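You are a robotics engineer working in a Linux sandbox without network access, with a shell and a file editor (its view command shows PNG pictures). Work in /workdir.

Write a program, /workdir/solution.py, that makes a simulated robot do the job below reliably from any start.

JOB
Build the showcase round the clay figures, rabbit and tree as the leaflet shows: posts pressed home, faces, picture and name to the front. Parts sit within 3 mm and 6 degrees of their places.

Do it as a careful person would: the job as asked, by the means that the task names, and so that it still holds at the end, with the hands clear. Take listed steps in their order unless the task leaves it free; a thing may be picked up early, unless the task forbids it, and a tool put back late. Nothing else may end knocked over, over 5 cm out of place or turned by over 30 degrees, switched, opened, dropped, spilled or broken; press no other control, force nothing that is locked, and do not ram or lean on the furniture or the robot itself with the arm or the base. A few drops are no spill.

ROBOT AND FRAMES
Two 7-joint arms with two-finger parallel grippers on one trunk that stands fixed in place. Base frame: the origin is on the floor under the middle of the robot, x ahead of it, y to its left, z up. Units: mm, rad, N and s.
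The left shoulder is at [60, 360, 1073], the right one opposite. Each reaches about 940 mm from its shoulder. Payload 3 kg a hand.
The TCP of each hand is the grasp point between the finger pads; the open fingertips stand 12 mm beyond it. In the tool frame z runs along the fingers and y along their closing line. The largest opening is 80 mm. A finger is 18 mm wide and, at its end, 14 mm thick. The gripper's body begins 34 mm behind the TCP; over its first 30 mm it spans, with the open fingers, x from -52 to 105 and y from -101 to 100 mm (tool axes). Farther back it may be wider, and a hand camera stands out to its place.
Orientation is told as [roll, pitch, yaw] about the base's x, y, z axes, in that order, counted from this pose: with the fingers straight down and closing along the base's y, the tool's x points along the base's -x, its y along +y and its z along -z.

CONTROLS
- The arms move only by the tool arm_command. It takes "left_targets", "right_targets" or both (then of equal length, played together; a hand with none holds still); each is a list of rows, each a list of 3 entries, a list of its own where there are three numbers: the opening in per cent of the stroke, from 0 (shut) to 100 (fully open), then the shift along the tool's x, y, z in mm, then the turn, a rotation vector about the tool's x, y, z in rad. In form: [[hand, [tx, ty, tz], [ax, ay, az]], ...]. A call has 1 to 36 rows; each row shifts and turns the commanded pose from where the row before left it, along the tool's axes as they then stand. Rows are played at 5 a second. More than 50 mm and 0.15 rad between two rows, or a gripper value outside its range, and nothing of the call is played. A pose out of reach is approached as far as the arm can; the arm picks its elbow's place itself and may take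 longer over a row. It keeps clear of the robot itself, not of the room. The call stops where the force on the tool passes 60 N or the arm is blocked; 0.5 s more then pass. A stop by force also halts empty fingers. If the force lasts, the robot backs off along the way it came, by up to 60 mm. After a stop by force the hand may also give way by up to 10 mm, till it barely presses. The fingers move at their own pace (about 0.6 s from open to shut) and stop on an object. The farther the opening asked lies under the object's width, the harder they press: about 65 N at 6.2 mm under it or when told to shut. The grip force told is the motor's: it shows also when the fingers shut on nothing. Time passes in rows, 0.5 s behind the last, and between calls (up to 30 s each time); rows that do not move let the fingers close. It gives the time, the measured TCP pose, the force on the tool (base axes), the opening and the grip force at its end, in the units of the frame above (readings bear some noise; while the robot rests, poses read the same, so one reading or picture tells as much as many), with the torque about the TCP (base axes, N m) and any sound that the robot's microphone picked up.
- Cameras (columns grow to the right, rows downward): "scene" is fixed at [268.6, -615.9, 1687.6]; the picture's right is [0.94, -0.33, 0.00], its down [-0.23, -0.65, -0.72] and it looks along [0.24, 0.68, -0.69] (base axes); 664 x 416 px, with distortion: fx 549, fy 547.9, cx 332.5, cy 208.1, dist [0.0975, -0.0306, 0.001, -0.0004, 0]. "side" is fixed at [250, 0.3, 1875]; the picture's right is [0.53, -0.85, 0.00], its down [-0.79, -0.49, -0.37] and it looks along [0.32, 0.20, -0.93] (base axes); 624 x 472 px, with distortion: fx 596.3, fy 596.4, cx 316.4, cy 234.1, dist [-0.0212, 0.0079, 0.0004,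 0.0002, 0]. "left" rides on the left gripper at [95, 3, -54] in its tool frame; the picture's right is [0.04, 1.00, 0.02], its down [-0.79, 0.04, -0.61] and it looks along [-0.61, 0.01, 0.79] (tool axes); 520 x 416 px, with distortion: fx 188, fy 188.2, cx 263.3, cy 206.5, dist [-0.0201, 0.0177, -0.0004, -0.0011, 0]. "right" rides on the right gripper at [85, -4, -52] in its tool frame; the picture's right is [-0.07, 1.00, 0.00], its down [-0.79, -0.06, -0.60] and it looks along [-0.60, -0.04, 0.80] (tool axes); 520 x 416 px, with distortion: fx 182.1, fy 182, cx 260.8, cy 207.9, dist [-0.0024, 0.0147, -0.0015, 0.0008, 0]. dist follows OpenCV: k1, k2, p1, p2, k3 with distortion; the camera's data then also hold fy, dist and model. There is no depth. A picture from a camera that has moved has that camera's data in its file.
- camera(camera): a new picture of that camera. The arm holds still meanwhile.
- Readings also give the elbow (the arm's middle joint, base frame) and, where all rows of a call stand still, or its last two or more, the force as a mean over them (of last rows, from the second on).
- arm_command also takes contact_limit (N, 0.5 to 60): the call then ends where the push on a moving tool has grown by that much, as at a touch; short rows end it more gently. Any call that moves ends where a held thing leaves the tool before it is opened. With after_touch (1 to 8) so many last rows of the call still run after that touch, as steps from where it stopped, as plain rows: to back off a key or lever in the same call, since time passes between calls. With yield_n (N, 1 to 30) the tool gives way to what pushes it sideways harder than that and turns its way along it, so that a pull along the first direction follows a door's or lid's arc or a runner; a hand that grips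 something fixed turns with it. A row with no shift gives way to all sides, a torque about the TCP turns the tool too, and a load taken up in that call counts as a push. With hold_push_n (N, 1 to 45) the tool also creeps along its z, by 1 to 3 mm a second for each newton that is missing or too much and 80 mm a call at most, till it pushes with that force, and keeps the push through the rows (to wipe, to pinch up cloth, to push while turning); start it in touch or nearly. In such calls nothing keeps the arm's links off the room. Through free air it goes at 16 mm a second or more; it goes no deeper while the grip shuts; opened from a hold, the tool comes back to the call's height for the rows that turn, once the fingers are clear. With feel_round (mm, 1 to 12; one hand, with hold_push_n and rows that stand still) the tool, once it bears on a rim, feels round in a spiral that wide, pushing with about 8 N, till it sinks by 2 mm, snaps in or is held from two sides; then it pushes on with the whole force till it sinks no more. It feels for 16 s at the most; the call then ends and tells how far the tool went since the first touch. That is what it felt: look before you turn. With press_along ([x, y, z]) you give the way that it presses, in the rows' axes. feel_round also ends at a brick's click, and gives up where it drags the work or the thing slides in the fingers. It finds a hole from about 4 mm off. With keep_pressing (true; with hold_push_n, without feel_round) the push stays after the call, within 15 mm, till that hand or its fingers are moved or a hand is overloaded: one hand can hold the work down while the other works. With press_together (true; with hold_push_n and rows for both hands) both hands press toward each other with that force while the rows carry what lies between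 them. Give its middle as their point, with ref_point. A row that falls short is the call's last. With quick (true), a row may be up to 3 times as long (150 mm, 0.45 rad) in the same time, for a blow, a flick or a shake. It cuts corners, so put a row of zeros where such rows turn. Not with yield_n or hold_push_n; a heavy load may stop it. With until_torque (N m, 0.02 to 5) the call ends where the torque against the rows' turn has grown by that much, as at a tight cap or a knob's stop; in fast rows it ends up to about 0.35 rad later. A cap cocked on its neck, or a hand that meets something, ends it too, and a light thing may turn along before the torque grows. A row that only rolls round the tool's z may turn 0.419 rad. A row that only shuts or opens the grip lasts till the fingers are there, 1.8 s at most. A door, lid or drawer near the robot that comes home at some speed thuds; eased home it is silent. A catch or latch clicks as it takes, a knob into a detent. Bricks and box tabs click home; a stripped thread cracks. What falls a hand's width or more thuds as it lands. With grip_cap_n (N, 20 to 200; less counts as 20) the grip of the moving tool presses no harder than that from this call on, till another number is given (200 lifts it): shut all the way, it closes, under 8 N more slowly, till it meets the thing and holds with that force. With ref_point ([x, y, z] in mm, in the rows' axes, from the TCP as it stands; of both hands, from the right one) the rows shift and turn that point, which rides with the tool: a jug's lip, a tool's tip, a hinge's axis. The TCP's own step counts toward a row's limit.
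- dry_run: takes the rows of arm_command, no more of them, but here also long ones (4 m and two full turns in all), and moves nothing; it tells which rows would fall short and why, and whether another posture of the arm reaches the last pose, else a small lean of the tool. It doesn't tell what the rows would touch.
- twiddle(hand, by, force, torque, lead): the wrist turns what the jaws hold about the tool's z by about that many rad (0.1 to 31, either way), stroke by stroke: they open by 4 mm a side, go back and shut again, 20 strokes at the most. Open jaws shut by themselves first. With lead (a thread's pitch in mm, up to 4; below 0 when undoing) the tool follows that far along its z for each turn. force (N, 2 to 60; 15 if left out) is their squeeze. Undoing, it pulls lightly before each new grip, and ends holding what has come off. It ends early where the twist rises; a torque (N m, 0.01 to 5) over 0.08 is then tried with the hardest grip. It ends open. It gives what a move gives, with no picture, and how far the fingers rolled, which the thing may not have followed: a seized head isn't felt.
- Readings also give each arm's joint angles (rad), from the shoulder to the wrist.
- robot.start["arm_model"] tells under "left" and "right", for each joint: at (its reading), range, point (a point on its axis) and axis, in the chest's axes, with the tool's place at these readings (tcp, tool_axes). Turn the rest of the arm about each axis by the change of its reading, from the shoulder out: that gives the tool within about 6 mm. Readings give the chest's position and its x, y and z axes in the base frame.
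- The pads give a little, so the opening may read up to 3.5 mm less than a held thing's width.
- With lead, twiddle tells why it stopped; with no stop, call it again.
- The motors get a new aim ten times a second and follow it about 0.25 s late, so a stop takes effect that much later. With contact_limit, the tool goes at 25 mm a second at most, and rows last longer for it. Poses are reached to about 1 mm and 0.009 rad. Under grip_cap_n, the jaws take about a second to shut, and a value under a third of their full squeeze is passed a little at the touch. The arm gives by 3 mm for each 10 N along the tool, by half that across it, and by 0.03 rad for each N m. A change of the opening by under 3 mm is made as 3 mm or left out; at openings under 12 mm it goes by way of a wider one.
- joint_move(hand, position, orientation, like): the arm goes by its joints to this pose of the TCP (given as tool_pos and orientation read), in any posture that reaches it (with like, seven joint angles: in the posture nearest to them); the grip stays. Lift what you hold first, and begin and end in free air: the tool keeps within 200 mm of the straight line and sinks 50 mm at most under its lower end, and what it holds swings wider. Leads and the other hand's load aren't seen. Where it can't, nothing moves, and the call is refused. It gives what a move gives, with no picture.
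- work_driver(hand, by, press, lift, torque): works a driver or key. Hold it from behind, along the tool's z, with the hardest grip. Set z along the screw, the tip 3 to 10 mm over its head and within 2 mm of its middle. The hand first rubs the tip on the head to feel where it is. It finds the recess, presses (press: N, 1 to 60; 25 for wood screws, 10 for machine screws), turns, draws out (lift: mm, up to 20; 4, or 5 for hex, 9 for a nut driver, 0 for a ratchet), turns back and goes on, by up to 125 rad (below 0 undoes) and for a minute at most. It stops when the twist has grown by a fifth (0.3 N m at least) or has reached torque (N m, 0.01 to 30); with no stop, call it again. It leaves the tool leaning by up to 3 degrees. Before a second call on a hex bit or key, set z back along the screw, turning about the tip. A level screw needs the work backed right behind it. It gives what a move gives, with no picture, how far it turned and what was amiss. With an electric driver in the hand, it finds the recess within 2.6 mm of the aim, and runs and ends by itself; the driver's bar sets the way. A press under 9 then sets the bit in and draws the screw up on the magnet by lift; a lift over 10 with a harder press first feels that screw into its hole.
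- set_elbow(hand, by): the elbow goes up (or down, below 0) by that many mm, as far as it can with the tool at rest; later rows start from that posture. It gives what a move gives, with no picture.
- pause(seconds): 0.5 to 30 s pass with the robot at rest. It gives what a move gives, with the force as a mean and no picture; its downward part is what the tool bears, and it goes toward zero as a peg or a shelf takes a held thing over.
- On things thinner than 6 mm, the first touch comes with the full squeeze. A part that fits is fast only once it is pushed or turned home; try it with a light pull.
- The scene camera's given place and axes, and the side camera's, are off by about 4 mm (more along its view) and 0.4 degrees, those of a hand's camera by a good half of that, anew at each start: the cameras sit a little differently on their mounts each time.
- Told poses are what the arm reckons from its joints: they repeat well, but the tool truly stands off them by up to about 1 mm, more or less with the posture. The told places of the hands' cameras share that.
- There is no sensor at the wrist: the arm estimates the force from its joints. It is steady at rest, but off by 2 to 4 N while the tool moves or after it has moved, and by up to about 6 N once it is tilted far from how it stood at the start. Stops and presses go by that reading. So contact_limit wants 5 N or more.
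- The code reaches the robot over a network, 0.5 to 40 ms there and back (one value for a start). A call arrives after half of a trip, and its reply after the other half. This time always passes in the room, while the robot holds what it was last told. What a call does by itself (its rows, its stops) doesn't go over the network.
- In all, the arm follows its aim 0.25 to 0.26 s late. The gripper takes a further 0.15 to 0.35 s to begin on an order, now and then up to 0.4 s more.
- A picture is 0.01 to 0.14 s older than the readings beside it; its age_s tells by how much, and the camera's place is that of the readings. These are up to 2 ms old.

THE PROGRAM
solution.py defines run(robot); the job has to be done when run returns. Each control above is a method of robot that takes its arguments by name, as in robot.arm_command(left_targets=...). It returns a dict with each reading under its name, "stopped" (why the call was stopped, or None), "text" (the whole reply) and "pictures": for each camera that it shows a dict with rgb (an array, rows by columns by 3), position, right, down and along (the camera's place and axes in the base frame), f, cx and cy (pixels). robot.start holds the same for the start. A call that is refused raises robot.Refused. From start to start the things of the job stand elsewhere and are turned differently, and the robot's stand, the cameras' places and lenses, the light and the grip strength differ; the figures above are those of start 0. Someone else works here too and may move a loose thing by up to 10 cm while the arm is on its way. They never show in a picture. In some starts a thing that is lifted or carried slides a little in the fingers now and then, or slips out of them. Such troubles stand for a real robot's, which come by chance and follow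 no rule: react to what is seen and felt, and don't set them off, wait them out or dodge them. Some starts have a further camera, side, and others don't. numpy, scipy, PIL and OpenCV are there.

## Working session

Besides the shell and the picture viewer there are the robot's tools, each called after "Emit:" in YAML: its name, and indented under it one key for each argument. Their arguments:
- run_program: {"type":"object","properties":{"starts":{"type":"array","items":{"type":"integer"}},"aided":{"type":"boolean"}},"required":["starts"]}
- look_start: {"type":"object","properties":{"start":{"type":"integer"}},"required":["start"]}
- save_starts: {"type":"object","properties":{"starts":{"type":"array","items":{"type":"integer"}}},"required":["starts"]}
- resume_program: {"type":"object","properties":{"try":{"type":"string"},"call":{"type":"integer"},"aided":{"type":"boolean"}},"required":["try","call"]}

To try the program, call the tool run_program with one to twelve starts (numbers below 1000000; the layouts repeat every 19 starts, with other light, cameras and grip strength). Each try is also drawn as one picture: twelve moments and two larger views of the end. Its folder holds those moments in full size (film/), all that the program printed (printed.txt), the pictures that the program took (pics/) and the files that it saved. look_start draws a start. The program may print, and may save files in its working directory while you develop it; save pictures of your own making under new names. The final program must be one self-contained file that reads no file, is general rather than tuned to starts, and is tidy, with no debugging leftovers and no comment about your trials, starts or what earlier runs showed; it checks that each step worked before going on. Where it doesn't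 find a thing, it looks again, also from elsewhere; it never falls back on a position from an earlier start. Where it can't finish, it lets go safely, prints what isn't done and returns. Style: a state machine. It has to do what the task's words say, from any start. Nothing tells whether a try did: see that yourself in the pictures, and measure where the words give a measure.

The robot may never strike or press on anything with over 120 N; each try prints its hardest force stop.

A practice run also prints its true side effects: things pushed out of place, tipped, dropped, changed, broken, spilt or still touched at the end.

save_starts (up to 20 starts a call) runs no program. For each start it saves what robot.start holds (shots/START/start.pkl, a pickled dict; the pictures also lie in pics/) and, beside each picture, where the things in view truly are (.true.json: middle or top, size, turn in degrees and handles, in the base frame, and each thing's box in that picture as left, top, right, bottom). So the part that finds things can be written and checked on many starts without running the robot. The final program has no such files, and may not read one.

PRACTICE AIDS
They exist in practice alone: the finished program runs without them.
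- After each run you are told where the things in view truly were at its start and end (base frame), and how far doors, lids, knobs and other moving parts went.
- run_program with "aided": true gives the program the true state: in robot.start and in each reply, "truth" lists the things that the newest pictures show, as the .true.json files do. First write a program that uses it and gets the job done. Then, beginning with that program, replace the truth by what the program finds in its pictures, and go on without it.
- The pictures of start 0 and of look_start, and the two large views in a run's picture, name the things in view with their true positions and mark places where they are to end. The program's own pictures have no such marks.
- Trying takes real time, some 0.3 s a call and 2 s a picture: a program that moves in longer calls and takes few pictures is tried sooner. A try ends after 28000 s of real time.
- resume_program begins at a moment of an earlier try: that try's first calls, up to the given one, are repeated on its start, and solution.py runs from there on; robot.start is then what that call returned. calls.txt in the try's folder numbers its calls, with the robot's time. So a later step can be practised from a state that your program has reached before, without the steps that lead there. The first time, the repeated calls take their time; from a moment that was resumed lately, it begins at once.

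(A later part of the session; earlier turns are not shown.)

View /tmp/m.png

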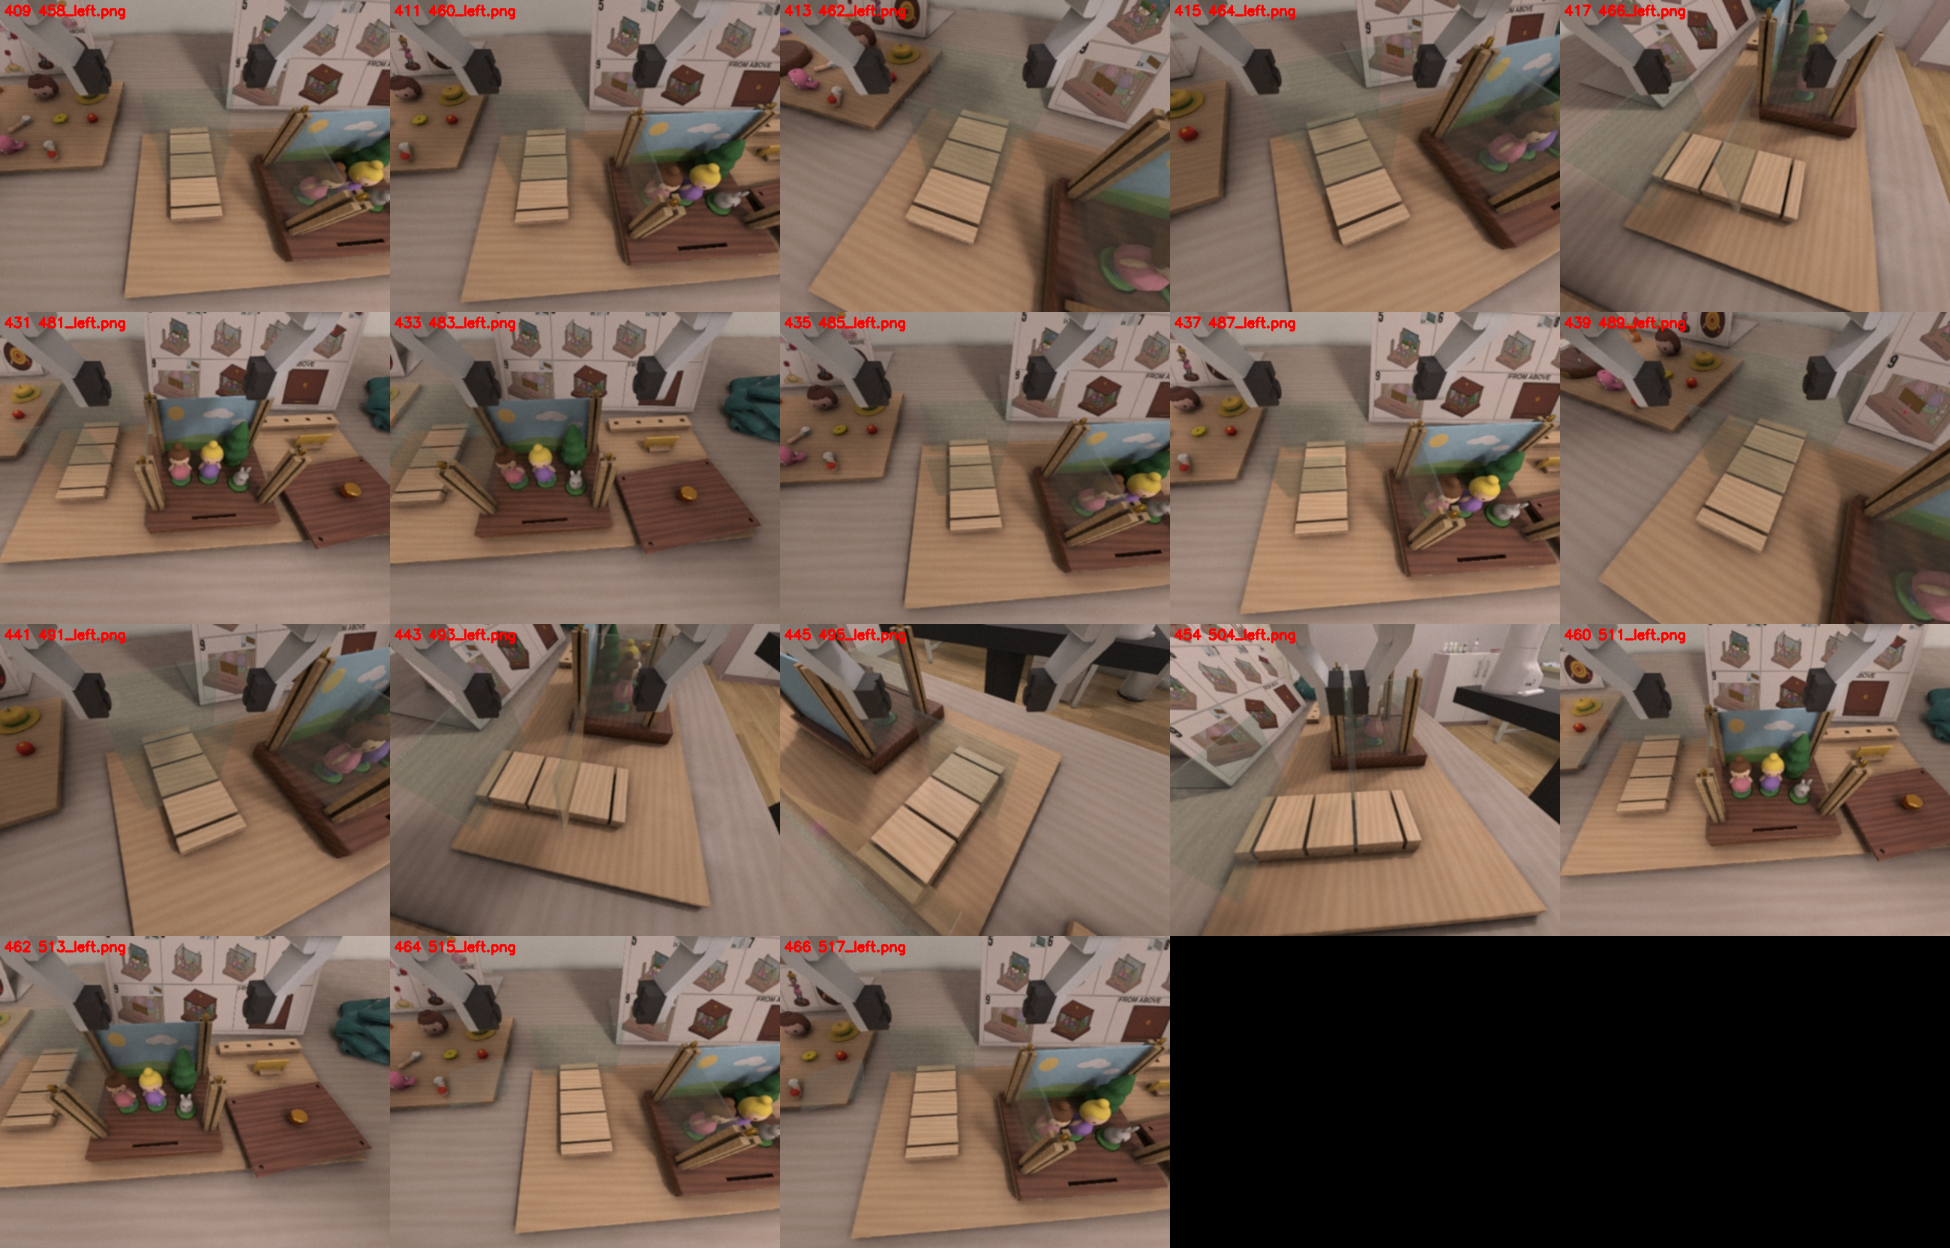

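Emit:
run_program:
  starts: [511,512,513,514,515,516,517,518,519,520,521,522]
  aided: false

```text
start 511: the program ran to its end; ended at 985 s after 504 calls; force stops 0; side effects: none; picture: runs/029_start511/film.png
truly, at the start (base frame, mm): pink clay figure middle [678.0, 205.0, 784.0], turned -22.0 degrees; purple clay figure middle [474.0, 278.0, 784.0], turned -163.0 degrees; green clay tree middle [494.0, 232.0, 786.0], turned -89.0 degrees; white clay rabbit middle [504.0, 341.0, 769.0], turned 93.0 degrees; painted blue backdrop middle [682.0, 324.0, 796.0], turned -83.0 degrees; wide clear pane middle [637.0, 319.0, 796.0], turned -83.0 degrees; narrow clear pane middle [592.0, 314.0, 796.0], turned -83.0 degrees; narrow clear pane middle [548.0, 309.0, 796.0], turned -83.0 degrees; showcase lid middle [558.0, -116.0, 767.0], turned 114.0 degrees; gold name plate middle [680.0, -63.0, 757.0], turned 100.0 degrees; grooved corner post middle [717.0, -3.0, 807.0], turned 97.0 degrees; grooved corner post middle [723.0, -49.0, 807.0], turned -89.0 degrees; grooved corner post middle [728.0, -94.0, 807.0], turned 97.0 degrees; grooved corner post middle [733.0, -140.0, 807.0], turned 179.0 degrees; teal t-shirt middle [801.0, -356.0, 754.0], its own corners (two of the hem, then the upper outer ends) [[754.0, -385.0, 735.0], [804.0, -350.0, 734.0], [840.0, -414.0, 733.0], [744.0, -247.0, 734.0]], the middle of its top edge [842.0, -316.0, 734.0], 22% lying open; oblong showcase plinth middle [568.0, 115.0, 755.0], turned -83.0 degrees
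truly, at the end (base frame, mm): pink clay figure middle [565.0, 156.0, 801.0], turned -82.0 degrees; purple clay figure middle [569.0, 115.0, 801.0], turned -83.0 degrees; green clay tree middle [604.0, 75.0, 803.0], turned -43.0 degrees; white clay rabbit middle [560.0, 69.0, 786.0], turned -84.0 degrees; painted blue backdrop middle [627.0, 121.0, 815.0], turned -84.0 degrees; wide clear pane middle [528.0, 110.0, 815.0], turned -83.0 degrees; narrow clear pane middle [569.0, 190.0, 815.0], turned 6.0 degrees; narrow clear pane middle [586.0, 41.0, 815.0], turned 6.0 degrees; showcase lid middle [578.0, 117.0, 879.0], turned 96.0 degrees; gold name plate middle [506.0, 108.0, 772.0], turned -84.0 degrees; grooved corner post middle [519.0, 185.0, 815.0], turned 97.0 degrees; grooved corner post middle [536.0, 36.0, 815.0], turned -84.0 degrees; grooved corner post middle [619.0, 196.0, 815.0], turned 96.0 degrees; grooved corner post middle [635.0, 47.0, 815.0], turned -174.0 degrees; apple doll arm middle [634.0, 544.0, 753.0], turned -83.0 degrees; pink doll bodice middle [637.0, 621.0, 757.0], turned -83.0 degrees
The showcase is built.

start 512: the program ran to its end; ended at 1038 s after 517 calls; force stops 0; side effects: none; picture: runs/029_start512/film.png
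truly, at the start (base frame, mm): pink clay figure middle [515.0, 372.0, 795.0], turned -152.0 degrees; purple clay figure middle [487.0, 342.0, 795.0], turned -70.0 degrees; green clay tree middle [514.0, 273.0, 797.0], turned -48.0 degrees; white clay rabbit middle [705.0, 279.0, 781.0], turned -29.0 degrees; painted blue backdrop middle [644.0, 374.0, 807.0], turned -75.0 degrees; wide clear pane middle [690.0, 386.0, 807.0], turned -75.0 degrees; narrow clear pane middle [606.0, 364.0, 807.0], turned -75.0 degrees; narrow clear pane middle [564.0, 353.0, 807.0], turned -75.0 degrees; showcase lid middle [607.0, -44.0, 779.0], turned -114.0 degrees; gold name plate middle [729.0, -2.0, 772.0], turned 105.0 degrees; grooved corner post middle [768.0, 78.0, 818.0], turned 16.0 degrees; grooved corner post middle [779.0, 35.0, 818.0], turned 105.0 degrees; grooved corner post middle [791.0, -8.0, 818.0], turned 13.0 degrees; grooved corner post middle [802.0, -50.0, 818.0], turned 105.0 degrees; oblong showcase plinth middle [610.0, 171.0, 768.0], turned -75.0 degrees; showcase work board middle [639.0, 173.0, 759.0], turned -75.0 degrees
truly, at the end (base frame, mm): pink clay figure middle [605.0, 209.0, 812.0], turned -74.0 degrees; purple clay figure middle [615.0, 169.0, 812.0], turned -75.0 degrees; green clay tree middle [654.0, 137.0, 814.0], turned -16.0 degrees; white clay rabbit middle [612.0, 125.0, 797.0], turned -76.0 degrees; painted blue backdrop middle [669.0, 184.0, 825.0], turned -75.0 degrees; wide clear pane middle [576.0, 160.0, 825.0], turned -75.0 degrees; narrow clear pane middle [604.0, 242.0, 825.0], turned 15.0 degrees; narrow clear pane middle [641.0, 102.0, 825.0], turned 15.0 degrees; showcase lid middle [622.0, 172.0, 887.0], turned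 105.0 degrees; gold name plate middle [556.0, 155.0, 784.0], turned -75.0 degrees; grooved corner post middle [688.0, 114.0, 825.0], turned 15.0 degrees; grooved corner post middle [595.0, 90.0, 825.0], turned 105.0 degrees; grooved corner post middle [558.0, 229.0, 825.0], turned 105.0 degrees; grooved corner post middle [651.0, 254.0, 825.0], turned 105.0 degrees; apple doll arm middle [614.0, 606.0, 766.0], turned -75.0 degrees; red hat flower middle [699.0, 578.0, 763.0], turned -75.0 degrees
The showcase is built.

start 513: the program ran to its end; ended at 1486 s after 656 calls; force stops 0; side effects: none; picture: runs/029_start513/film.png
truly, at the start (base frame, mm): pink clay figure middle [745.0, 222.0, 792.0], turned 80.0 degrees; purple clay figure middle [510.0, 313.0, 792.0], turned -126.0 degrees; green clay tree middle [503.0, 264.0, 795.0], turned 67.0 degrees; white clay rabbit middle [473.0, 389.0, 777.0], turned 163.0 degrees; painted blue backdrop middle [649.0, 359.0, 805.0], turned -77.0 degrees; wide clear pane middle [693.0, 370.0, 805.0], turned -77.0 degrees; narrow clear pane middle [604.0, 349.0, 805.0], turned -77.0 degrees; narrow clear pane middle [560.0, 338.0, 805.0], turned -77.0 degrees; showcase lid middle [606.0, -63.0, 775.0], turned -159.0 degrees; gold name plate middle [725.0, -38.0, 768.0], turned 103.0 degrees; grooved corner post middle [768.0, 45.0, 816.0], turned 6.0 degrees; grooved corner post middle [778.0, -1.0, 816.0], turned -82.0 degrees; grooved corner post middle [789.0, -46.0, 816.0], turned 103.0 degrees; grooved corner post middle [800.0, -91.0, 816.0], turned 103.0 degrees; oblong showcase plinth middle [603.0, 146.0, 763.0], turned -77.0 degrees; apple doll arm middle [621.0, 588.0, 760.0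], turned -77.0 degrees
truly, at the end (base frame, mm): pink clay figure middle [597.0, 187.0, 810.0], turned -76.0 degrees; purple clay figure middle [607.0, 146.0, 810.0], turned -77.0 degrees; green clay tree middle [647.0, 110.0, 812.0], turned 96.0 degrees; white clay rabbit middle [602.0, 99.0, 795.0], turned -76.0 degrees; painted blue backdrop middle [663.0, 159.0, 824.0], turned -77.0 degrees; wide clear pane middle [565.0, 137.0, 824.0], turned -77.0 degrees; narrow clear pane middle [632.0, 74.0, 824.0], turned 14.0 degrees; narrow clear pane middle [597.0, 222.0, 824.0], turned 13.0 degrees; showcase lid middle [614.0, 148.0, 888.0], turned 103.0 degrees; gold name plate middle [543.0, 132.0, 780.0], turned -77.0 degrees; grooved corner post middle [547.0, 210.0, 824.0], turned 13.0 degrees; grooved corner post middle [582.0, 62.0, 824.0], turned -167.0 degrees; grooved corner post middle [681.0, 86.0, 824.0], turned -167.0 degrees; grooved corner post middle [646.0, 233.0, 824.0], turned 104.0 degrees; apple doll arm middle [621.0, 588.0, 760.0], turned -77.0 degrees; pink doll bodice middle [616.0, 662.0, 764.0], turned -77.0 degrees
Setback: the right arm did not get there (stopped in row 11 (right hand): the held thing left the tool; the commanded pose is now the measured one)
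Setback: the fingers met something beside the post
Setback: there is no room to take the post
Setback: the post has slid in the fingers
Setback: the post has slid in the fingers
The showcase is built.

start 514: the program ran to its end; ended at 1145 s after 575 calls; force stops 0; side effects: none; picture: runs/029_start514/film.png
truly, at the start (base frame, mm): pink clay figure middle [496.0, 311.0, 801.0], turned -147.0 degrees; purple clay figure middle [507.0, 270.0, 801.0], turned 77.0 degrees; green clay tree middle [474.0, 207.0, 804.0], turned 118.0 degrees; white clay rabbit middle [689.0, 122.0, 786.0], turned -72.0 degrees; painted blue backdrop middle [695.0, 261.0, 814.0], turned -95.0 degrees; wide clear pane middle [649.0, 265.0, 814.0], turned -95.0 degrees; narrow clear pane middle [603.0, 269.0, 814.0], turned -95.0 degrees; narrow clear pane middle [557.0, 272.0, 814.0], turned -95.0 degrees; showcase lid middle [467.0, -132.0, 784.0], turned 54.0 degrees; gold name plate middle [597.0, -142.0, 777.0], turned 85.0 degrees; grooved corner post middle [665.0, -76.0, 825.0], turned -100.0 degrees; grooved corner post middle [661.0, -123.0, 825.0], turned 85.0 degrees; grooved corner post middle [657.0, -170.0, 825.0], turned 173.0 degrees; grooved corner post middle [653.0, -217.0, 825.0], turned 0.0 degrees; teal t-shirt middle [674.0, -435.0, 770.0], its own corners (two of the hem, then the upper outer ends) [[622.0, -454.0, 751.0], [679.0, -429.0, 750.0], [702.0, -499.0, 749.0], [640.0, -316.0, 750.0]], the middle of its top edge [722.0, -403.0, 750.0], 22% lying open; red hat flower middle [758.0, 418.0, 766.0], turned -95.0 degrees
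truly, at the end (base frame, mm): pink clay figure middle [544.0, 117.0, 819.0], turned -96.0 degrees; purple clay figure middle [541.0, 74.0, 819.0], turned -95.0 degrees; green clay tree middle [568.0, 26.0, 821.0], turned 167.0 degrees; white clay rabbit middle [521.0, 30.0, 804.0], turned -94.0 degrees; painted blue backdrop middle [600.0, 68.0, 833.0], turned -95.0 degrees; wide clear pane middle [497.0, 78.0, 833.0], turned -95.0 degrees; narrow clear pane middle [542.0, -4.0, 833.0], turned -5.0 degrees; narrow clear pane middle [555.0, 150.0, 833.0], turned -5.0 degrees; showcase lid middle [548.0, 74.0, 899.0], turned 85.0 degrees; gold name plate middle [475.0, 80.0, 789.0], turned -95.0 degrees; grooved corner post middle [504.0, 154.0, 833.0], turned -95.0 degrees; grooved corner post middle [593.0, -8.0, 833.0], turned 85.0 degrees; grooved corner post middle [491.0, 1.0, 833.0], turned 175.0 degrees; grooved corner post middle [606.0, 146.0, 833.0], turned -5.0 degrees; pink doll bodice middle [704.0, 552.0, 774.0], turned -95.0 degrees; apple doll arm middle [685.0, 475.0, 770.0], turned -95.0 degrees
Setback: the tree slipped out of the fingers
Setback: the plinth seems to have been moved
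The showcase is built.

start 515: the program ran to its end; ended at 987 s after 494 calls; force stops 0; side effects: none; picture: runs/029_start515/film.png
truly, at the start (base frame, mm): pink clay figure middle [626.0, 174.0, 803.0], turned -98.0 degrees; purple clay figure middle [736.0, -48.0, 803.0], turned -7.0 degrees; green clay tree middle [570.0, 86.0, 805.0], turned -29.0 degrees; white clay rabbit middle [578.0, 140.0, 788.0], turned -27.0 degrees; painted blue backdrop middle [741.0, 109.0, 816.0], turned -102.0 degrees; wide clear pane middle [786.0, 100.0, 816.0], turned -102.0 degrees; narrow clear pane middle [696.0, 119.0, 816.0], turned -102.0 degrees; narrow clear pane middle [651.0, 128.0, 816.0], turned -102.0 degrees; showcase lid middle [511.0, -272.0, 785.0], turned 98.0 degrees; gold name plate middle [638.0, -289.0, 779.0], turned 78.0 degrees; grooved corner post middle [713.0, -232.0, 827.0], turned 79.0 degrees; grooved corner post middle [704.0, -278.0, 827.0], turned 85.0 degrees; grooved corner post middle [694.0, -324.0, 827.0], turned -94.0 degrees; grooved corner post middle [684.0, -371.0, 827.0], turned 78.0 degrees; teal t-shirt middle [677.0, -589.0, 772.0], its own corners (two of the hem, then the upper outer ends) [[624.0, -601.0, 753.0], [683.0, -584.0, 752.0], [697.0, -656.0, 751.0], [659.0, -467.0, 751.0]], the middle of its top edge [729.0, -564.0, 752.0], 22% lying open; apple doll arm middle [810.0, 322.0, 771.0], turned -102.0 degrees
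truly, at the end (base frame, mm): pink clay figure middle [622.0, -27.0, 821.0], turned -102.0 degrees; purple clay figure middle [613.0, -69.0, 821.0], turned -101.0 degrees; green clay tree middle [633.0, -120.0, 823.0], turned -78.0 degrees; white clay rabbit middle [588.0, -110.0, 805.0], turned -102.0 degrees; painted blue backdrop middle [671.0, -82.0, 835.0], turned -102.0 degrees; wide clear pane middle [571.0, -60.0, 835.0], turned -102.0 degrees; narrow clear pane middle [605.0, -146.0, 835.0], turned -12.0 degrees; narrow clear pane middle [637.0, 5.0, 835.0], turned -12.0 degrees; showcase lid middle [621.0, -70.0, 901.0], turned 78.0 degrees; gold name plate middle [548.0, -54.0, 791.0], turned -102.0 degrees; grooved corner post middle [687.0, -6.0, 835.0], turned 77.0 degrees; grooved corner post middle [654.0, -157.0, 835.0], turned 78.0 degrees; grooved corner post middle [587.0, 16.0, 835.0], turned -102.0 degrees; grooved corner post middle [554.0, -135.0, 835.0], turned 78.0 degrees; teal t-shirt middle [677.0, -589.0, 772.0], its own corners (two of the hem, then the upper outer ends) [[624.0, -601.0, 753.0], [683.0, -584.0, 752.0], [697.0, -656.0, 751.0], [659.0, -467.0, 751.0]], the middle of its top edge [729.0, -564.0, 752.0], 22% lying open; folded teal t-shirt middle [567.0, -836.0, 781.0], turned -101.0 degrees
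The showcase is built.

start 516: the program ran to its end; ended at 1024 s after 519 calls; force stops 0; side effects: none; picture: runs/029_start516/film.png
truly, at the start (base frame, mm): pink clay figure middle [518.0, 336.0, 789.0], turned 72.0 degrees; purple clay figure middle [724.0, 248.0, 789.0], turned 88.0 degrees; green clay tree middle [545.0, 270.0, 792.0], turned 140.0 degrees; white clay rabbit middle [502.0, 392.0, 775.0], turned 125.0 degrees; painted blue backdrop middle [729.0, 366.0, 802.0], turned -78.0 degrees; wide clear pane middle [685.0, 357.0, 802.0], turned -78.0 degrees; narrow clear pane middle [641.0, 348.0, 802.0], turned -78.0 degrees; narrow clear pane middle [597.0, 338.0, 802.0], turned -78.0 degrees; showcase lid middle [629.0, -76.0, 772.0], turned -55.0 degrees; gold name plate middle [749.0, -38.0, 766.0], turned 102.0 degrees; grooved corner post middle [794.0, 42.0, 813.0], turned -166.0 degrees; grooved corner post middle [803.0, -3.0, 813.0], turned 102.0 degrees; grooved corner post middle [812.0, -48.0, 813.0], turned 107.0 degrees; grooved corner post middle [822.0, -93.0, 813.0], turned 102.0 degrees; oblong showcase plinth middle [634.0, 147.0, 761.0], turned -78.0 degrees; showcase work board middle [664.0, 148.0, 752.0], turned -78.0 degrees
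truly, at the end (base frame, mm): pink clay figure middle [628.0, 190.0, 806.0], turned -79.0 degrees; purple clay figure middle [636.0, 149.0, 806.0], turned -79.0 degrees; green clay tree middle [674.0, 112.0, 809.0], turned -159.0 degrees; white clay rabbit middle [629.0, 104.0, 792.0], turned -77.0 degrees; painted blue backdrop middle [693.0, 160.0, 821.0], turned -79.0 degrees; wide clear pane middle [595.0, 142.0, 821.0], turned -79.0 degrees; narrow clear pane middle [628.0, 224.0, 821.0], turned 11.0 degrees; narrow clear pane middle [657.0, 77.0, 821.0], turned 11.0 degrees; showcase lid middle [643.0, 152.0, 884.0], turned -79.0 degrees; gold name plate middle [573.0, 138.0, 778.0], turned -79.0 degrees; grooved corner post middle [609.0, 68.0, 821.0], turned -169.0 degrees; grooved corner post middle [580.0, 215.0, 821.0], turned -169.0 degrees; grooved corner post middle [707.0, 87.0, 821.0], turned 101.0 degrees; grooved corner post middle [678.0, 235.0, 821.0], turned 101.0 degrees; apple doll arm middle [661.0, 580.0, 759.0], turned -78.0 degrees; pink doll bodice middle [658.0, 657.0, 763.0], turned -78.0 degrees
The showcase is built.

start 517: the program ran to its end; ended at 922 s after 475 calls; force stops 0; side effects: none; picture: runs/029_start517/film.png
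truly, at the start (base frame, mm): pink clay figure middle [831.0, 207.0, 792.0], turned 39.0 degrees; purple clay figure middle [651.0, 342.0, 792.0], turned -155.0 degrees; green clay tree middle [617.0, 249.0, 794.0], turned 174.0 degrees; white clay rabbit middle [622.0, 294.0, 778.0], turned 76.0 degrees; painted blue backdrop middle [775.0, 308.0, 803.0], turned -88.0 degrees; wide clear pane middle [817.0, 309.0, 803.0], turned -88.0 degrees; narrow clear pane middle [733.0, 306.0, 803.0], turned -88.0 degrees; narrow clear pane middle [691.0, 305.0, 803.0], turned -88.0 degrees; showcase lid middle [655.0, -87.0, 775.0], turned -66.0 degrees; gold name plate middle [769.0, -67.0, 769.0], turned 92.0 degrees; grooved corner post middle [824.0, 0.0, 813.0], turned 92.0 degrees; grooved corner post middle [825.0, -43.0, 813.0], turned 92.0 degrees; grooved corner post middle [826.0, -86.0, 813.0], turned -91.0 degrees; grooved corner post middle [827.0, -129.0, 813.0], turned 92.0 degrees; oblong showcase plinth middle [694.0, 123.0, 765.0], turned -88.0 degrees; showcase work board middle [722.0, 119.0, 756.0], turned -88.0 degrees
truly, at the end (base frame, mm): pink clay figure middle [696.0, 162.0, 807.0], turned -88.0 degrees; purple clay figure middle [698.0, 122.0, 807.0], turned -88.0 degrees; green clay tree middle [727.0, 83.0, 810.0], turned -152.0 degrees; white clay rabbit middle [684.0, 81.0, 794.0], turned -87.0 degrees; painted blue backdrop middle [751.0, 125.0, 821.0], turned -88.0 degrees; wide clear pane middle [818.0, 309.0, 803.0], turned -88.0 degrees; narrow clear pane middle [703.0, 193.0, 821.0], turned 2.0 degrees; narrow clear pane middle [707.0, 54.0, 821.0], turned 2.0 degrees; showcase lid middle [655.0, -87.0, 775.0], turned -66.0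 degrees; gold name plate middle [769.0, -67.0, 769.0], turned 92.0 degrees; grooved corner post middle [754.0, 55.0, 821.0], turned -178.0 degrees; grooved corner post middle [749.0, 195.0, 821.0], turned -178.0 degrees; grooved corner post middle [660.0, 51.0, 821.0], turned 2.0 degrees; grooved corner post middle [655.0, 192.0, 821.0], turned 92.0 degrees; apple doll arm middle [798.0, 549.0, 764.0], turned -88.0 degrees; pink doll bodice middle [808.0, 624.0, 768.0], turned -88.0 degrees
Setback: the wide pane was not found
Setback: the wide pane was not found
Setback: the wide pane was not found
Setback: the wide pane was not found
Setback: the wide pane was not found
Not done: wide pane, lid, name plate

start 518: the program ran to its end; ended at 1012 s after 518 calls; force stops 0; side effects: none; picture: runs/029_start518/film.png
truly, at the start (base frame, mm): pink clay figure middle [567.0, 128.0, 786.0], turned 98.0 degrees; purple clay figure middle [578.0, 179.0, 786.0], turned 62.0 degrees; green clay tree middle [584.0, 51.0, 789.0], turned 36.0 degrees; white clay rabbit middle [769.0, -45.0, 771.0], turned 179.0 degrees; painted blue backdrop middle [781.0, 102.0, 799.0], turned -94.0 degrees; wide clear pane middle [735.0, 105.0, 799.0], turned -94.0 degrees; narrow clear pane middle [689.0, 108.0, 799.0], turned -94.0 degrees; narrow clear pane middle [643.0, 111.0, 799.0], turned -94.0 degrees; showcase lid middle [566.0, -312.0, 769.0], turned 72.0 degrees; gold name plate middle [690.0, -302.0, 762.0], turned 86.0 degrees; grooved corner post middle [756.0, -235.0, 810.0], turned 86.0 degrees; grooved corner post middle [753.0, -282.0, 810.0], turned 87.0 degrees; grooved corner post middle [750.0, -329.0, 810.0], turned 175.0 degrees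; grooved corner post middle [747.0, -376.0, 810.0], turned 86.0 degrees; oblong showcase plinth middle [627.0, -88.0, 757.0], turned -94.0 degrees; showcase work board middle [657.0, -95.0, 748.0], turned -94.0 degrees
truly, at the end (base frame, mm): pink clay figure middle [633.0, -45.0, 804.0], turned -94.0 degrees; purple clay figure middle [630.0, -87.0, 804.0], turned -93.0 degrees; green clay tree middle [658.0, -135.0, 806.0], turned -15.0 degrees; white clay rabbit middle [612.0, -131.0, 789.0], turned -94.0 degrees; painted blue backdrop middle [689.0, -91.0, 818.0], turned -93.0 degrees; wide clear pane middle [586.0, -85.0, 818.0], turned -94.0 degrees; narrow clear pane middle [632.0, -164.0, 818.0], turned -4.0 degrees; narrow clear pane middle [642.0, -11.0, 818.0], turned -4.0 degrees; showcase lid middle [637.0, -87.0, 884.0], turned 86.0 degrees; gold name plate middle [564.0, -83.0, 774.0], turned -94.0 degrees; grooved corner post middle [694.0, -15.0, 819.0], turned 86.0 degrees; grooved corner post middle [684.0, -168.0, 819.0], turned 86.0 degrees; grooved corner post middle [592.0, -8.0, 819.0], turned 176.0 degrees; grooved corner post middle [582.0, -161.0, 819.0], turned 86.0 degrees; teal t-shirt middle [772.0, -594.0, 755.0], its own corners (two of the hem, then the upper outer ends) [[720.0, -614.0, 737.0], [776.0, -588.0, 735.0], [800.0, -657.0, 735.0], [736.0, -476.0, 735.0]], the middle of its top edge [819.0, -562.0, 735.0], 22% lying open; round doll plinth middle [838.0, 509.0, 793.0], turned -94.0 degrees
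The showcase is built.

start 519: the program ran to its end; ended at 511 s after 193 calls; force stops 0; side effects: none; picture: runs/029_start519/film.png
truly, at the start (base frame, mm): pink clay figure middle [607.0, 228.0, 795.0], turned 159.0 degrees; purple clay figure middle [632.0, 160.0, 795.0], turned 11.0 degrees; green clay tree middle [620.0, 105.0, 797.0], turned 169.0 degrees; white clay rabbit middle [835.0, 67.0, 780.0], turned 36.0 degrees; painted blue backdrop middle [823.0, 172.0, 807.0], turned -91.0 degrees; wide clear pane middle [777.0, 173.0, 807.0], turned -91.0 degrees; narrow clear pane middle [732.0, 174.0, 807.0], turned -91.0 degrees; narrow clear pane middle [686.0, 175.0, 807.0], turned -91.0 degrees; showcase lid middle [638.0, -245.0, 777.0], turned -113.0 degrees; gold name plate middle [749.0, -234.0, 771.0], turned 89.0 degrees; grooved corner post middle [812.0, -164.0, 818.0], turned 89.0 degrees; grooved corner post middle [811.0, -211.0, 818.0], turned 5.0 degrees; grooved corner post middle [810.0, -257.0, 818.0], turned 89.0 degrees; grooved corner post middle [809.0, -304.0, 818.0], turned 89.0 degrees; oblong showcase plinth middle [678.0, -23.0, 766.0], turned -91.0 degrees; showcase work board middle [709.0, -29.0, 756.0], turned -91.0 degrees
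truly, at the end (base frame, mm): pink clay figure middle [607.0, 228.0, 795.0], turned 159.0 degrees; purple clay figure middle [632.0, 160.0, 795.0], turned 11.0 degrees; green clay tree middle [710.0, -70.0, 814.0], turned 59.0 degrees; white clay rabbit middle [835.0, 67.0, 780.0], turned 36.0 degrees; painted blue backdrop middle [823.0, 172.0, 807.0], turned -91.0 degrees; wide clear pane middle [777.0, 173.0, 807.0], turned -91.0 degrees; narrow clear pane middle [732.0, 174.0, 807.0], turned -91.0 degrees; narrow clear pane middle [686.0, 175.0, 807.0], turned -91.0 degrees; showcase lid middle [638.0, -245.0, 777.0], turned -113.0 degrees; gold name plate middle [749.0, -234.0, 771.0], turned 89.0 degrees; grooved corner post middle [812.0, -164.0, 818.0], turned 89.0 degrees; grooved corner post middle [811.0, -211.0, 818.0], turned 5.0 degrees; grooved corner post middle [810.0, -257.0, 818.0], turned 89.0 degrees; grooved corner post middle [809.0, -304.0, 818.0], turned 89.0 degrees; pink doll bodice middle [817.0, 465.0, 768.0], turned -91.0 degrees; teal t-shirt middle [843.0, -523.0, 764.0], its own corners (two of the hem, then the upper outer ends) [[792.0, -545.0, 745.0], [847.0, -517.0, 744.0], [874.0, -585.0, 743.0], [802.0, -407.0, 744.0]], the middle of its top edge [890.0, -489.0, 744.0], 22% lying open
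Setback: the rabbit was not found
Setback: the rabbit was not found
Setback: the rabbit was not found
Setback: the rabbit was not found
Setback: the rabbit was not found
Setback: the rabbit was not found
Setback: the rabbit was not found
Not done: rabbit, pink figure, purple figure, post, post, post, post, backdrop, narrow pane, narrow pane, wide pane, lid, name plate

start 520: the program ran to its end; ended at 1143 s after 606 calls; force stops 0; side effects: none; picture: runs/029_start520/film.png
truly, at the start (base frame, mm): pink clay figure middle [643.0, 204.0, 784.0], turned 118.0 degrees; purple clay figure middle [606.0, 128.0, 784.0], turned 30.0 degrees; green clay tree middle [607.0, 82.0, 787.0], turned -47.0 degrees; white clay rabbit middle [762.0, -50.0, 770.0], turned 129.0 degrees; painted blue backdrop middle [816.0, 110.0, 797.0], turned -102.0 degrees; wide clear pane middle [772.0, 119.0, 797.0], turned -102.0 degrees; narrow clear pane middle [727.0, 128.0, 797.0], turned -102.0 degrees; narrow clear pane middle [683.0, 138.0, 797.0], turned -102.0 degrees; showcase lid middle [558.0, -247.0, 767.0], turned -103.0 degrees; gold name plate middle [671.0, -273.0, 760.0], turned 78.0 degrees; grooved corner post middle [745.0, -216.0, 808.0], turned 78.0 degrees; grooved corner post middle [736.0, -261.0, 808.0], turned 78.0 degrees; grooved corner post middle [726.0, -307.0, 808.0], turned 81.0 degrees; grooved corner post middle [716.0, -352.0, 808.0], turned 81.0 degrees; oblong showcase plinth middle [640.0, -54.0, 755.0], turned -102.0 degrees; showcase work board middle [668.0, -66.0, 746.0], turned -102.0 degrees
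truly, at the end (base frame, mm): pink clay figure middle [649.0, -13.0, 802.0], turned -101.0 degrees; purple clay figure middle [640.0, -55.0, 802.0], turned -103.0 degrees; green clay tree middle [661.0, -105.0, 804.0], turned 11.0 degrees; white clay rabbit middle [616.0, -94.0, 787.0], turned -101.0 degrees; painted blue backdrop middle [697.0, -67.0, 816.0], turned -101.0 degrees; wide clear pane middle [598.0, -47.0, 816.0], turned -101.0 degrees; narrow clear pane middle [662.0, 18.0, 816.0], turned -11.0 degrees; narrow clear pane middle [632.0, -130.0, 816.0], turned -11.0 degrees; showcase lid middle [648.0, -56.0, 880.0], turned -101.0 degrees; gold name plate middle [577.0, -41.0, 773.0], turned -101.0 degrees; grooved corner post middle [613.0, 28.0, 816.0], turned 79.0 degrees; grooved corner post middle [584.0, -121.0, 816.0], turned 79.0 degrees; grooved corner post middle [683.0, -140.0, 816.0], turned 78.0 degrees; grooved corner post middle [712.0, 8.0, 816.0], turned 79.0 degrees; teal t-shirt middle [711.0, -576.0, 754.0], its own corners (two of the hem, then the upper outer ends) [[657.0, -588.0, 735.0], [716.0, -571.0, 734.0], [730.0, -643.0, 733.0], [692.0, -454.0, 734.0]], the middle of its top edge [763.0, -551.0, 734.0], 22% lying open; folded teal t-shirt middle [601.0, -823.0, 763.0], turned -101.0 degrees
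Setback: the narrow pane slipped out of the fingers
Setback: the lid did not go in
The showcase is built.

start 521: the program ran to its end; ended at 1076 s after 528 calls; force stops 0; side effects: none; picture: runs/029_start521/film.png
truly, at the start (base frame, mm): pink clay figure middle [491.0, 448.0, 792.0], turned -114.0 degrees; purple clay figure middle [519.0, 377.0, 792.0], turned -66.0 degrees; green clay tree middle [513.0, 324.0, 794.0], turned 41.0 degrees; white clay rabbit middle [710.0, 309.0, 778.0], turned 67.0 degrees; painted blue backdrop middle [705.0, 415.0, 804.0], turned -81.0 degrees; wide clear pane middle [663.0, 409.0, 804.0], turned -81.0 degrees; narrow clear pane middle [620.0, 402.0, 804.0], turned -81.0 degrees; narrow clear pane middle [577.0, 396.0, 804.0], turned -81.0 degrees; showcase lid middle [586.0, 3.0, 776.0], turned 115.0 degrees; gold name plate middle [704.0, 28.0, 769.0], turned 99.0 degrees; grooved corner post middle [750.0, 103.0, 814.0], turned 100.0 degrees; grooved corner post middle [757.0, 59.0, 814.0], turned 11.0 degrees; grooved corner post middle [764.0, 16.0, 814.0], turned 99.0 degrees; grooved corner post middle [770.0, -28.0, 814.0], turned 99.0 degrees; apple doll arm middle [652.0, 641.0, 764.0], turned -81.0 degrees; oblong showcase plinth middle [603.0, 211.0, 765.0], turned -81.0 degrees
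truly, at the end (base frame, mm): pink clay figure middle [603.0, 252.0, 808.0], turned -82.0 degrees; purple clay figure middle [608.0, 213.0, 808.0], turned -82.0 degrees; green clay tree middle [644.0, 176.0, 810.0], turned 81.0 degrees; white clay rabbit middle [601.0, 168.0, 794.0], turned -81.0 degrees; painted blue backdrop middle [664.0, 221.0, 822.0], turned -81.0 degrees; wide clear pane middle [569.0, 207.0, 822.0], turned -81.0 degrees; narrow clear pane middle [606.0, 285.0, 822.0], turned 9.0 degrees; narrow clear pane middle [627.0, 143.0, 822.0], turned 9.0 degrees; showcase lid middle [617.0, 214.0, 883.0], turned -81.0 degrees; gold name plate middle [548.0, 204.0, 781.0], turned -81.0 degrees; grooved corner post middle [580.0, 136.0, 822.0], turned 98.0 degrees; grooved corner post middle [558.0, 278.0, 822.0], turned 9.0 degrees; grooved corner post middle [674.0, 150.0, 822.0], turned 98.0 degrees; grooved corner post middle [653.0, 292.0, 822.0], turned 8.0 degrees; apple doll arm middle [652.0, 641.0, 764.0], turned -81.0 degrees; red hat flower middle [735.0, 603.0, 760.0], turned -81.0 degrees
The showcase is built.

start 522: the program ran to its end; ended at 1009 s after 510 calls; force stops 0; side effects: none; picture: runs/029_start522/film.png
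truly, at the start (base frame, mm): pink clay figure middle [445.0, 333.0, 788.0], turned 170.0 degrees; purple clay figure middle [451.0, 404.0, 788.0], turned 81.0 degrees; green clay tree middle [483.0, 294.0, 790.0], turned 68.0 degrees; white clay rabbit middle [646.0, 299.0, 774.0], turned 21.0 degrees; painted blue backdrop middle [639.0, 390.0, 799.0], turned -77.0 degrees; wide clear pane middle [598.0, 381.0, 799.0], turned -77.0 degrees; narrow clear pane middle [558.0, 371.0, 799.0], turned -77.0 degrees; narrow clear pane middle [517.0, 362.0, 799.0], turned -77.0 degrees; showcase lid middle [573.0, -10.0, 772.0], turned 10.0 degrees; gold name plate middle [666.0, 17.0, 766.0], turned 103.0 degrees; grooved corner post middle [706.0, 92.0, 809.0], turned 103.0 degrees; grooved corner post middle [715.0, 51.0, 809.0], turned 103.0 degrees; grooved corner post middle [725.0, 10.0, 809.0], turned 111.0 degrees; grooved corner post middle [734.0, -32.0, 809.0], turned 103.0 degrees; oblong showcase plinth middle [556.0, 186.0, 761.0], turned -77.0 degrees; showcase work board middle [584.0, 187.0, 753.0], turned -77.0 degrees
truly, at the end (base frame, mm): pink clay figure middle [548.0, 223.0, 803.0], turned -77.0 degrees; purple clay figure middle [557.0, 185.0, 803.0], turned -77.0 degrees; green clay tree middle [594.0, 152.0, 805.0], turned 96.0 degrees; white clay rabbit middle [552.0, 143.0, 790.0], turned -78.0 degrees; painted blue backdrop middle [609.0, 198.0, 817.0], turned -77.0 degrees; wide clear pane middle [519.0, 176.0, 817.0], turned -77.0 degrees; narrow clear pane middle [549.0, 255.0, 817.0], turned 13.0 degrees; narrow clear pane middle [580.0, 120.0, 817.0], turned 13.0 degrees; showcase lid middle [563.0, 187.0, 875.0], turned -77.0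 degrees; gold name plate middle [499.0, 172.0, 777.0], turned -77.0 degrees; grooved corner post middle [503.0, 244.0, 817.0], turned -167.0 degrees; grooved corner post middle [625.0, 130.0, 817.0], turned 103.0 degrees; grooved corner post middle [535.0, 109.0, 817.0], turned 103.0 degrees; grooved corner post middle [593.0, 265.0, 817.0], turned 103.0 degrees; apple doll arm middle [571.0, 617.0, 761.0], turned -77.0 degrees; red hat flower middle [656.0, 586.0, 757.0], turned -77.0 degrees
The showcase is built.
```

```bash
cd /workdir && cat src/00_head.py src/10_vision.py
```

```text
"""Builds the showcase round the clay figures in the leaflet's order, guided by the hands' cameras and by touch."""

import copy
import functools
import heapq
import itertools
import math
from collections import namedtuple

import cv2
import numpy as np
from scipy import ndimage

# ---------------------------------------------------------------- pictures


def turn(vector):
    """Rotation matrix of a rotation vector."""
    return cv2.Rodrigues(np.asarray(vector, float))[0]


def turn_z(angle):
    c, s = math.cos(angle), math.sin(angle)
    return np.array([[c, -s, 0.0], [s, c, 0.0], [0.0, 0.0, 1.0]])


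def wrap(angle, period=2 * math.pi):
    return (angle + period / 2) % period - period / 2


def unit(vectors):
    return vectors / np.maximum(np.linalg.norm(vectors, axis=-1, keepdims=True), 1e-9)


class Frame:
    """Where a thing stands: its origin and axes in the base frame, and its size against the drawing's."""

    def __init__(self, origin, axes, scale=1.0):
        self.origin, self.axes, self.scale = np.array(origin, float), np.array(axes, float), scale

    @property
    def yaw(self):
        return math.atan2(self.axes[1, 0], self.axes[0, 0])

    def to_base(self, points):
        return self.origin + self.scale * np.asarray(points, float) @ self.axes.T

    def to_local(self, points):
        return (np.asarray(points, float) - self.origin) @ self.axes / self.scale

    def child(self, place, yaw=0.0, lean=(0.0, 0.0)):
        return Frame(self.to_base(place), self.axes @ turn([lean[0], lean[1], 0]) @ turn_z(yaw), self.scale)

    def carry(self, inner):
        """The frame that is given in this one's axes, in the base frame."""
        return Frame(self.to_base(inner.origin), self.axes @ inner.axes, self.scale * inner.scale)

    def inverse(self):
        return Frame(self.to_local(np.zeros(3)), self.axes.T, 1 / self.scale)

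    def sees(self, other):
        """The other frame in this one's axes."""
        return self.inverse().carry(other)

    def edges(self, rows):
        return np.c_[self.to_base(rows[:, :3]), rows[:, 3:6] @ self.axes.T, rows[:, 6:9] @ self.axes.T]

    def shifted(self, way):
        return Frame(self.origin + way, self.axes, self.scale)

    def nudged(self, about, change):
        """This frame, shifted along and turned about the axes of another."""
        swing = turn(about.axes @ change[3:])
        return Frame(about.origin + swing @ (self.origin - about.origin) + about.axes @ change[:3],
                     swing @ self.axes, self.scale)


LEVEL = Frame(np.zeros(3), np.eye(3))

# Mixes of the colours: the picture as it is, and those in which glass, brass and paper show dark.
PLAIN, GLASS, BRASS, PAPER = None, (3, -3, 0), (-1.5, -2.5, 4), (3, 0, -3)


class Shot:
    """A picture with its camera. fix corrects the told place and axes, in the camera's axes."""

    def __init__(self, picture, fix=None):
        self.rgb = np.asarray(picture["rgb"], np.float32)
        u, _, vt = np.linalg.svd([picture["right"], picture["down"], picture["along"]])
        self.told_axes = u @ vt
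        self.told_place = np.array(picture["position"], float)
        self.focal = np.array([picture["f"], picture.get("fy", picture["f"])], float)
        self.centre = np.array([picture["cx"], picture["cy"]], float)
        self.dist = np.array(picture.get("dist", np.zeros(5)), float)
        self.free = np.ones(self.rgb.shape[:2], np.uint8)
        self.tool, self.opening, self.tone, self.maps = None, None, None, {}
        self.correct(np.zeros(6) if fix is None else fix)

    def correct(self, fix):
        self.place = self.told_place + self.told_axes.T @ fix[:3]
        self.axes = turn(fix[3:6]) @ self.told_axes

    def without(self, body):
        """This shot with what the body covers left out."""
        other = copy.copy(self)
        other.free, other.maps = self.free.copy(), {}
        cv2.fillConvexPoly(other.free, cv2.convexHull(np.rint(self.project(body)).astype(np.int32)), 0)
        return other

    def filtered(self, mix):
        """This shot in one tone, mixed from the logarithms of its colours."""
        if mix is None:
            return self
        if mix not in self.maps:
            tone = np.log(cv2.GaussianBlur(self.rgb, (0, 0), 0.6) + 20) @ np.array(mix, np.float32)
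            other = self.maps[mix] = copy.copy(self)
            other.rgb, other.maps = 100 * np.exp(np.clip(tone - np.median(tone), -2, 1))[..., None], {}
        return self.maps[mix]

    def light(self, blur):
        if blur not in self.maps:
            self.maps[blur] = np.log(cv2.GaussianBlur(self.rgb, (0, 0), blur) + 20).reshape(self.rgb.shape)
        return self.maps[blur]

    def project(self, points):
        q = (np.asarray(points, float) - self.place) @ self.axes.T
        depth = np.maximum(q[..., 2], 1.0)
        x, y = np.clip(q[..., 0] / depth, -3, 3), np.clip(q[..., 1] / depth, -3, 3)
        k1, k2, p1, p2, k3 = self.dist
        r = np.minimum(x * x + y * y, 4.0)
        gain = 1 + r * (k1 + r * (k2 + r * k3))
        u = x * gain + 2 * p1 * x * y + p2 * (r + 2 * x * x)
        v = y * gain + p1 * (r + 2 * y * y) + 2 * p2 * x * y
        return np.stack([u, v], -1) * self.focal + self.centre

    def rays(self, pixels):
        matrix = np.array([[self.focal[0], 0, self.centre[0]], [0, self.focal[1], self.centre[1]], [0, 0, 1]])
        flat = cv2.undistortPoints(np.asarray(pixels, float).reshape(-1, 1, 2), matrix, self.dist)[:, 0]
        return unit(np.c_[flat, np.ones(len(flat))] @ self.axes)

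    def holds(self, pixels):
        """Which pixels lie in the picture."""
        return np.all((pixels >= 2) & (pixels < np.array(self.free.shape[::-1]) - 3), -1)

    def shows(self, pixels):
        """Which pixels lie in the picture and are not covered by the hand."""
        inside = self.holds(pixels)
        at = np.rint(pixels * inside[..., None]).astype(int)
        return inside & (self.free[at[..., 1], at[..., 0]] > 0)

    def sample(self, pixels, image=None):
        image = self.rgb if image is None else image
        flat = np.asarray(pixels, np.float32).reshape(-1, 2)
        padded = np.zeros(((len(flat) // 1024 + 1) * 1024, 2), np.float32)
        padded[:len(flat)] = flat
        out = cv2.remap(image, padded.reshape(-1, 1024, 2), None, cv2.INTER_CUBIC, borderMode=cv2.BORDER_REPLICATE)
        return out.reshape((-1,) + image.shape[2:])[:len(flat)].reshape(pixels.shape[:-1] + image.shape[2:])


# An edge model is an array with a row for each point: its place, the edge's direction there,
# and a direction toward the darker side (zero where that is not known).


def line(a, b, count, dark=(0, 0, 0), trim=0.08):
    a, b = np.asarray(a, float), np.asarray(b, float)
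    t = np.linspace(trim, 1 - trim, count)[:, None]
    return np.c_[a + t * (b - a), np.tile(np.r_[unit(b - a), dark], (count, 1))]


def oblong(x, y, z, width, depth, counts, dark_inside=0, trim=0.08):
    w, d = width / 2, depth / 2
    rows = []
    for s in (-1, 1):
        rows.append(line((x - w, y + s * d, z), (x + w, y + s * d, z), counts[0], (0, -s * dark_inside, 0), trim))
        rows.append(line((x + s * w, y - d, z), (x + s * w, y + d, z), counts[1], (-s * dark_inside, 0, 0), trim))
    return np.vstack(rows)


def ring(x, y, z, radius, count, dark_inside=0):
    a = (np.arange(count) + 0.5) * 2 * math.pi / count
    out = np.c_[np.cos(a), np.sin(a), np.zeros(count)]
    return np.c_[(x, y, z) + radius * out, -out[:, 1], out[:, 0], out[:, 2], -dark_inside * out]


def box_outline(size, eye, step):
    """The outline, dark inside, of a box that stands on the origin."""
    half, middle, rows = np.array(size) / 2, np.array([0, 0, size[2] / 2]), []
    for axis, s, t in itertools.product(range(3), (-1, 1), (-1, 1)):
        along, first, second = np.roll(np.eye(3), -axis, 0) * [[1], [s], [t]]
        centre = middle + (first + second) * half
        if ((eye - centre) @ first > 0) != ((eye - centre) @ second > 0):
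            count = math.ceil(size[axis] / step)
            rows.append(line(centre - along * half, centre + along * half, count, -first - second, 0.5 / count))
    return np.vstack(rows)


def in_picture(shot, edges):
    """The edges' pixels, their directions along and across, and the sign of their dark side."""
    at = shot.project(edges[:, :3])
    along = unit(shot.project(edges[:, :3] + 0.5 * edges[:, 3:6]) - at)
    across = np.c_[-along[:, 1], along[:, 0]]
    dark = shot.project(edges[:, :3] + 0.5 * edges[:, 6:9]) - at
    return at, along, across, np.sign(np.round(np.sum(dark * across, 1), 3))


def edge_votes(shot, edges, shifts, width):
    """How clearly the edges show at each shift, summed over them, and how many of them are in view."""
    _, _, across, sign = in_picture(shot, edges)
    pixels, light = shot.project(edges[:, :3] + shifts[:, None]), shot.light(0.55 * width)
    step = shot.sample(pixels - width * across, light) - shot.sample(pixels + width * across, light)
    step = np.where(sign == 0, np.sqrt(np.mean(step ** 2, 2)), sign * step.mean(2))
    seen = shot.shows(pixels)
    return np.sum(step / (np.abs(step) + 0.12) * seen, 1), seen.sum(1)


def find_edges(shot, edges, reach):
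    """Looks across each model edge for the picture's edge: normals, places and whether one was found."""
    at, along, across, sign = in_picture(shot, edges)
    steps = np.arange(-reach - 1.5, reach + 1.6, 0.5)
    spots = at[:, None, None] + steps[:, None, None] * across[:, None, None]
    profile = shot.sample(spots + np.array([-1.2, 0, 1.2])[:, None] * along[:, None, None]).mean(2)
    slope = (profile[:, 4:] + profile[:, 3:-1] - profile[:, 1:-3] - profile[:, :-4]) / 3
    steps = steps[2:-2]
    strength = np.where(sign[:, None] == 0, np.sqrt((slope ** 2).mean(2)), -sign[:, None] * slope.mean(2))
    mid = strength[:, 1:-1]
    peaks = np.where((mid >= strength[:, :-2]) & (mid > strength[:, 2:]), mid, 0)
    best = np.argmax(peaks * np.exp(-0.5 * (steps[1:-1] / reach) ** 2), 1)
    rows = np.arange(len(at))
    a, b, c = (strength[rows, best + i] for i in range(3))
    shift = steps[best + 1] + 0.25 * np.clip((c - a) / np.maximum(2 * b - a - c, 1e-6), -1, 1)
    found = (peaks[rows, best] > 2.0) & shot.holds(at)
    return across, at + shift[:, None] * across, found


Fit = namedtuple("Fit", "x share rms spread")


def fit_edges(shots, model, start, spread, reaches=(5, 3, 2), visible=None, prior=None):
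    """Fits the numbers of model(x, shot) to the edges in the shots; spread says how far each may stray."""
    x, spread = np.array(start, float), np.array(spread, float)
    prior = x.copy() if prior is None else np.array(prior, float)
    for reach in reaches:
        targets, wanted = [], 0
        for shot in shots:
            edges = model(x, shot)
            across, place, found = find_edges(shot, edges, reach)
            pixels = shot.project(edges[:, :3])
            seen = shot.shows(pixels) if visible is None else shot.holds(pixels) & visible(x, shot, edges)
            wanted += seen.sum()
            targets.append((across, place, found & seen))

        def misses(values):
            parts = []
            for shot, (across, place, use) in zip(shots, targets):
                points = model(values, shot)[use, :3]
                parts.append(np.sum((shot.project(points) - place[use]) * across[use], 1))
            return np.concatenate(parts)

        miss = misses(x)
        jacobian = np.array([misses(x + step) - miss for step in np.diag(spread * 1e-3)]).T * 1e3
        change = np.zeros(len(x))
        for width in (reach, reach / 2, reach / 4, reach / 5):
            weight = 1 / (1 + ((miss + jacobian @ change) / width) ** 2) ** 2
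            normal = jacobian.T @ (jacobian * weight[:, None]) + np.eye(len(x))
            change = -np.linalg.solve(normal, jacobian.T @ (weight * miss) + (x - prior) / spread)
        x = x + change * spread
    miss = misses(x)
    good = np.abs(miss) < 0.8
    rms = float(np.sqrt(np.mean(miss[good] ** 2))) if good.any() else 9.0
    return Fit(x, good.sum() / max(wanted, 12), rms, np.sqrt(np.diag(np.linalg.inv(normal))) * spread)
```

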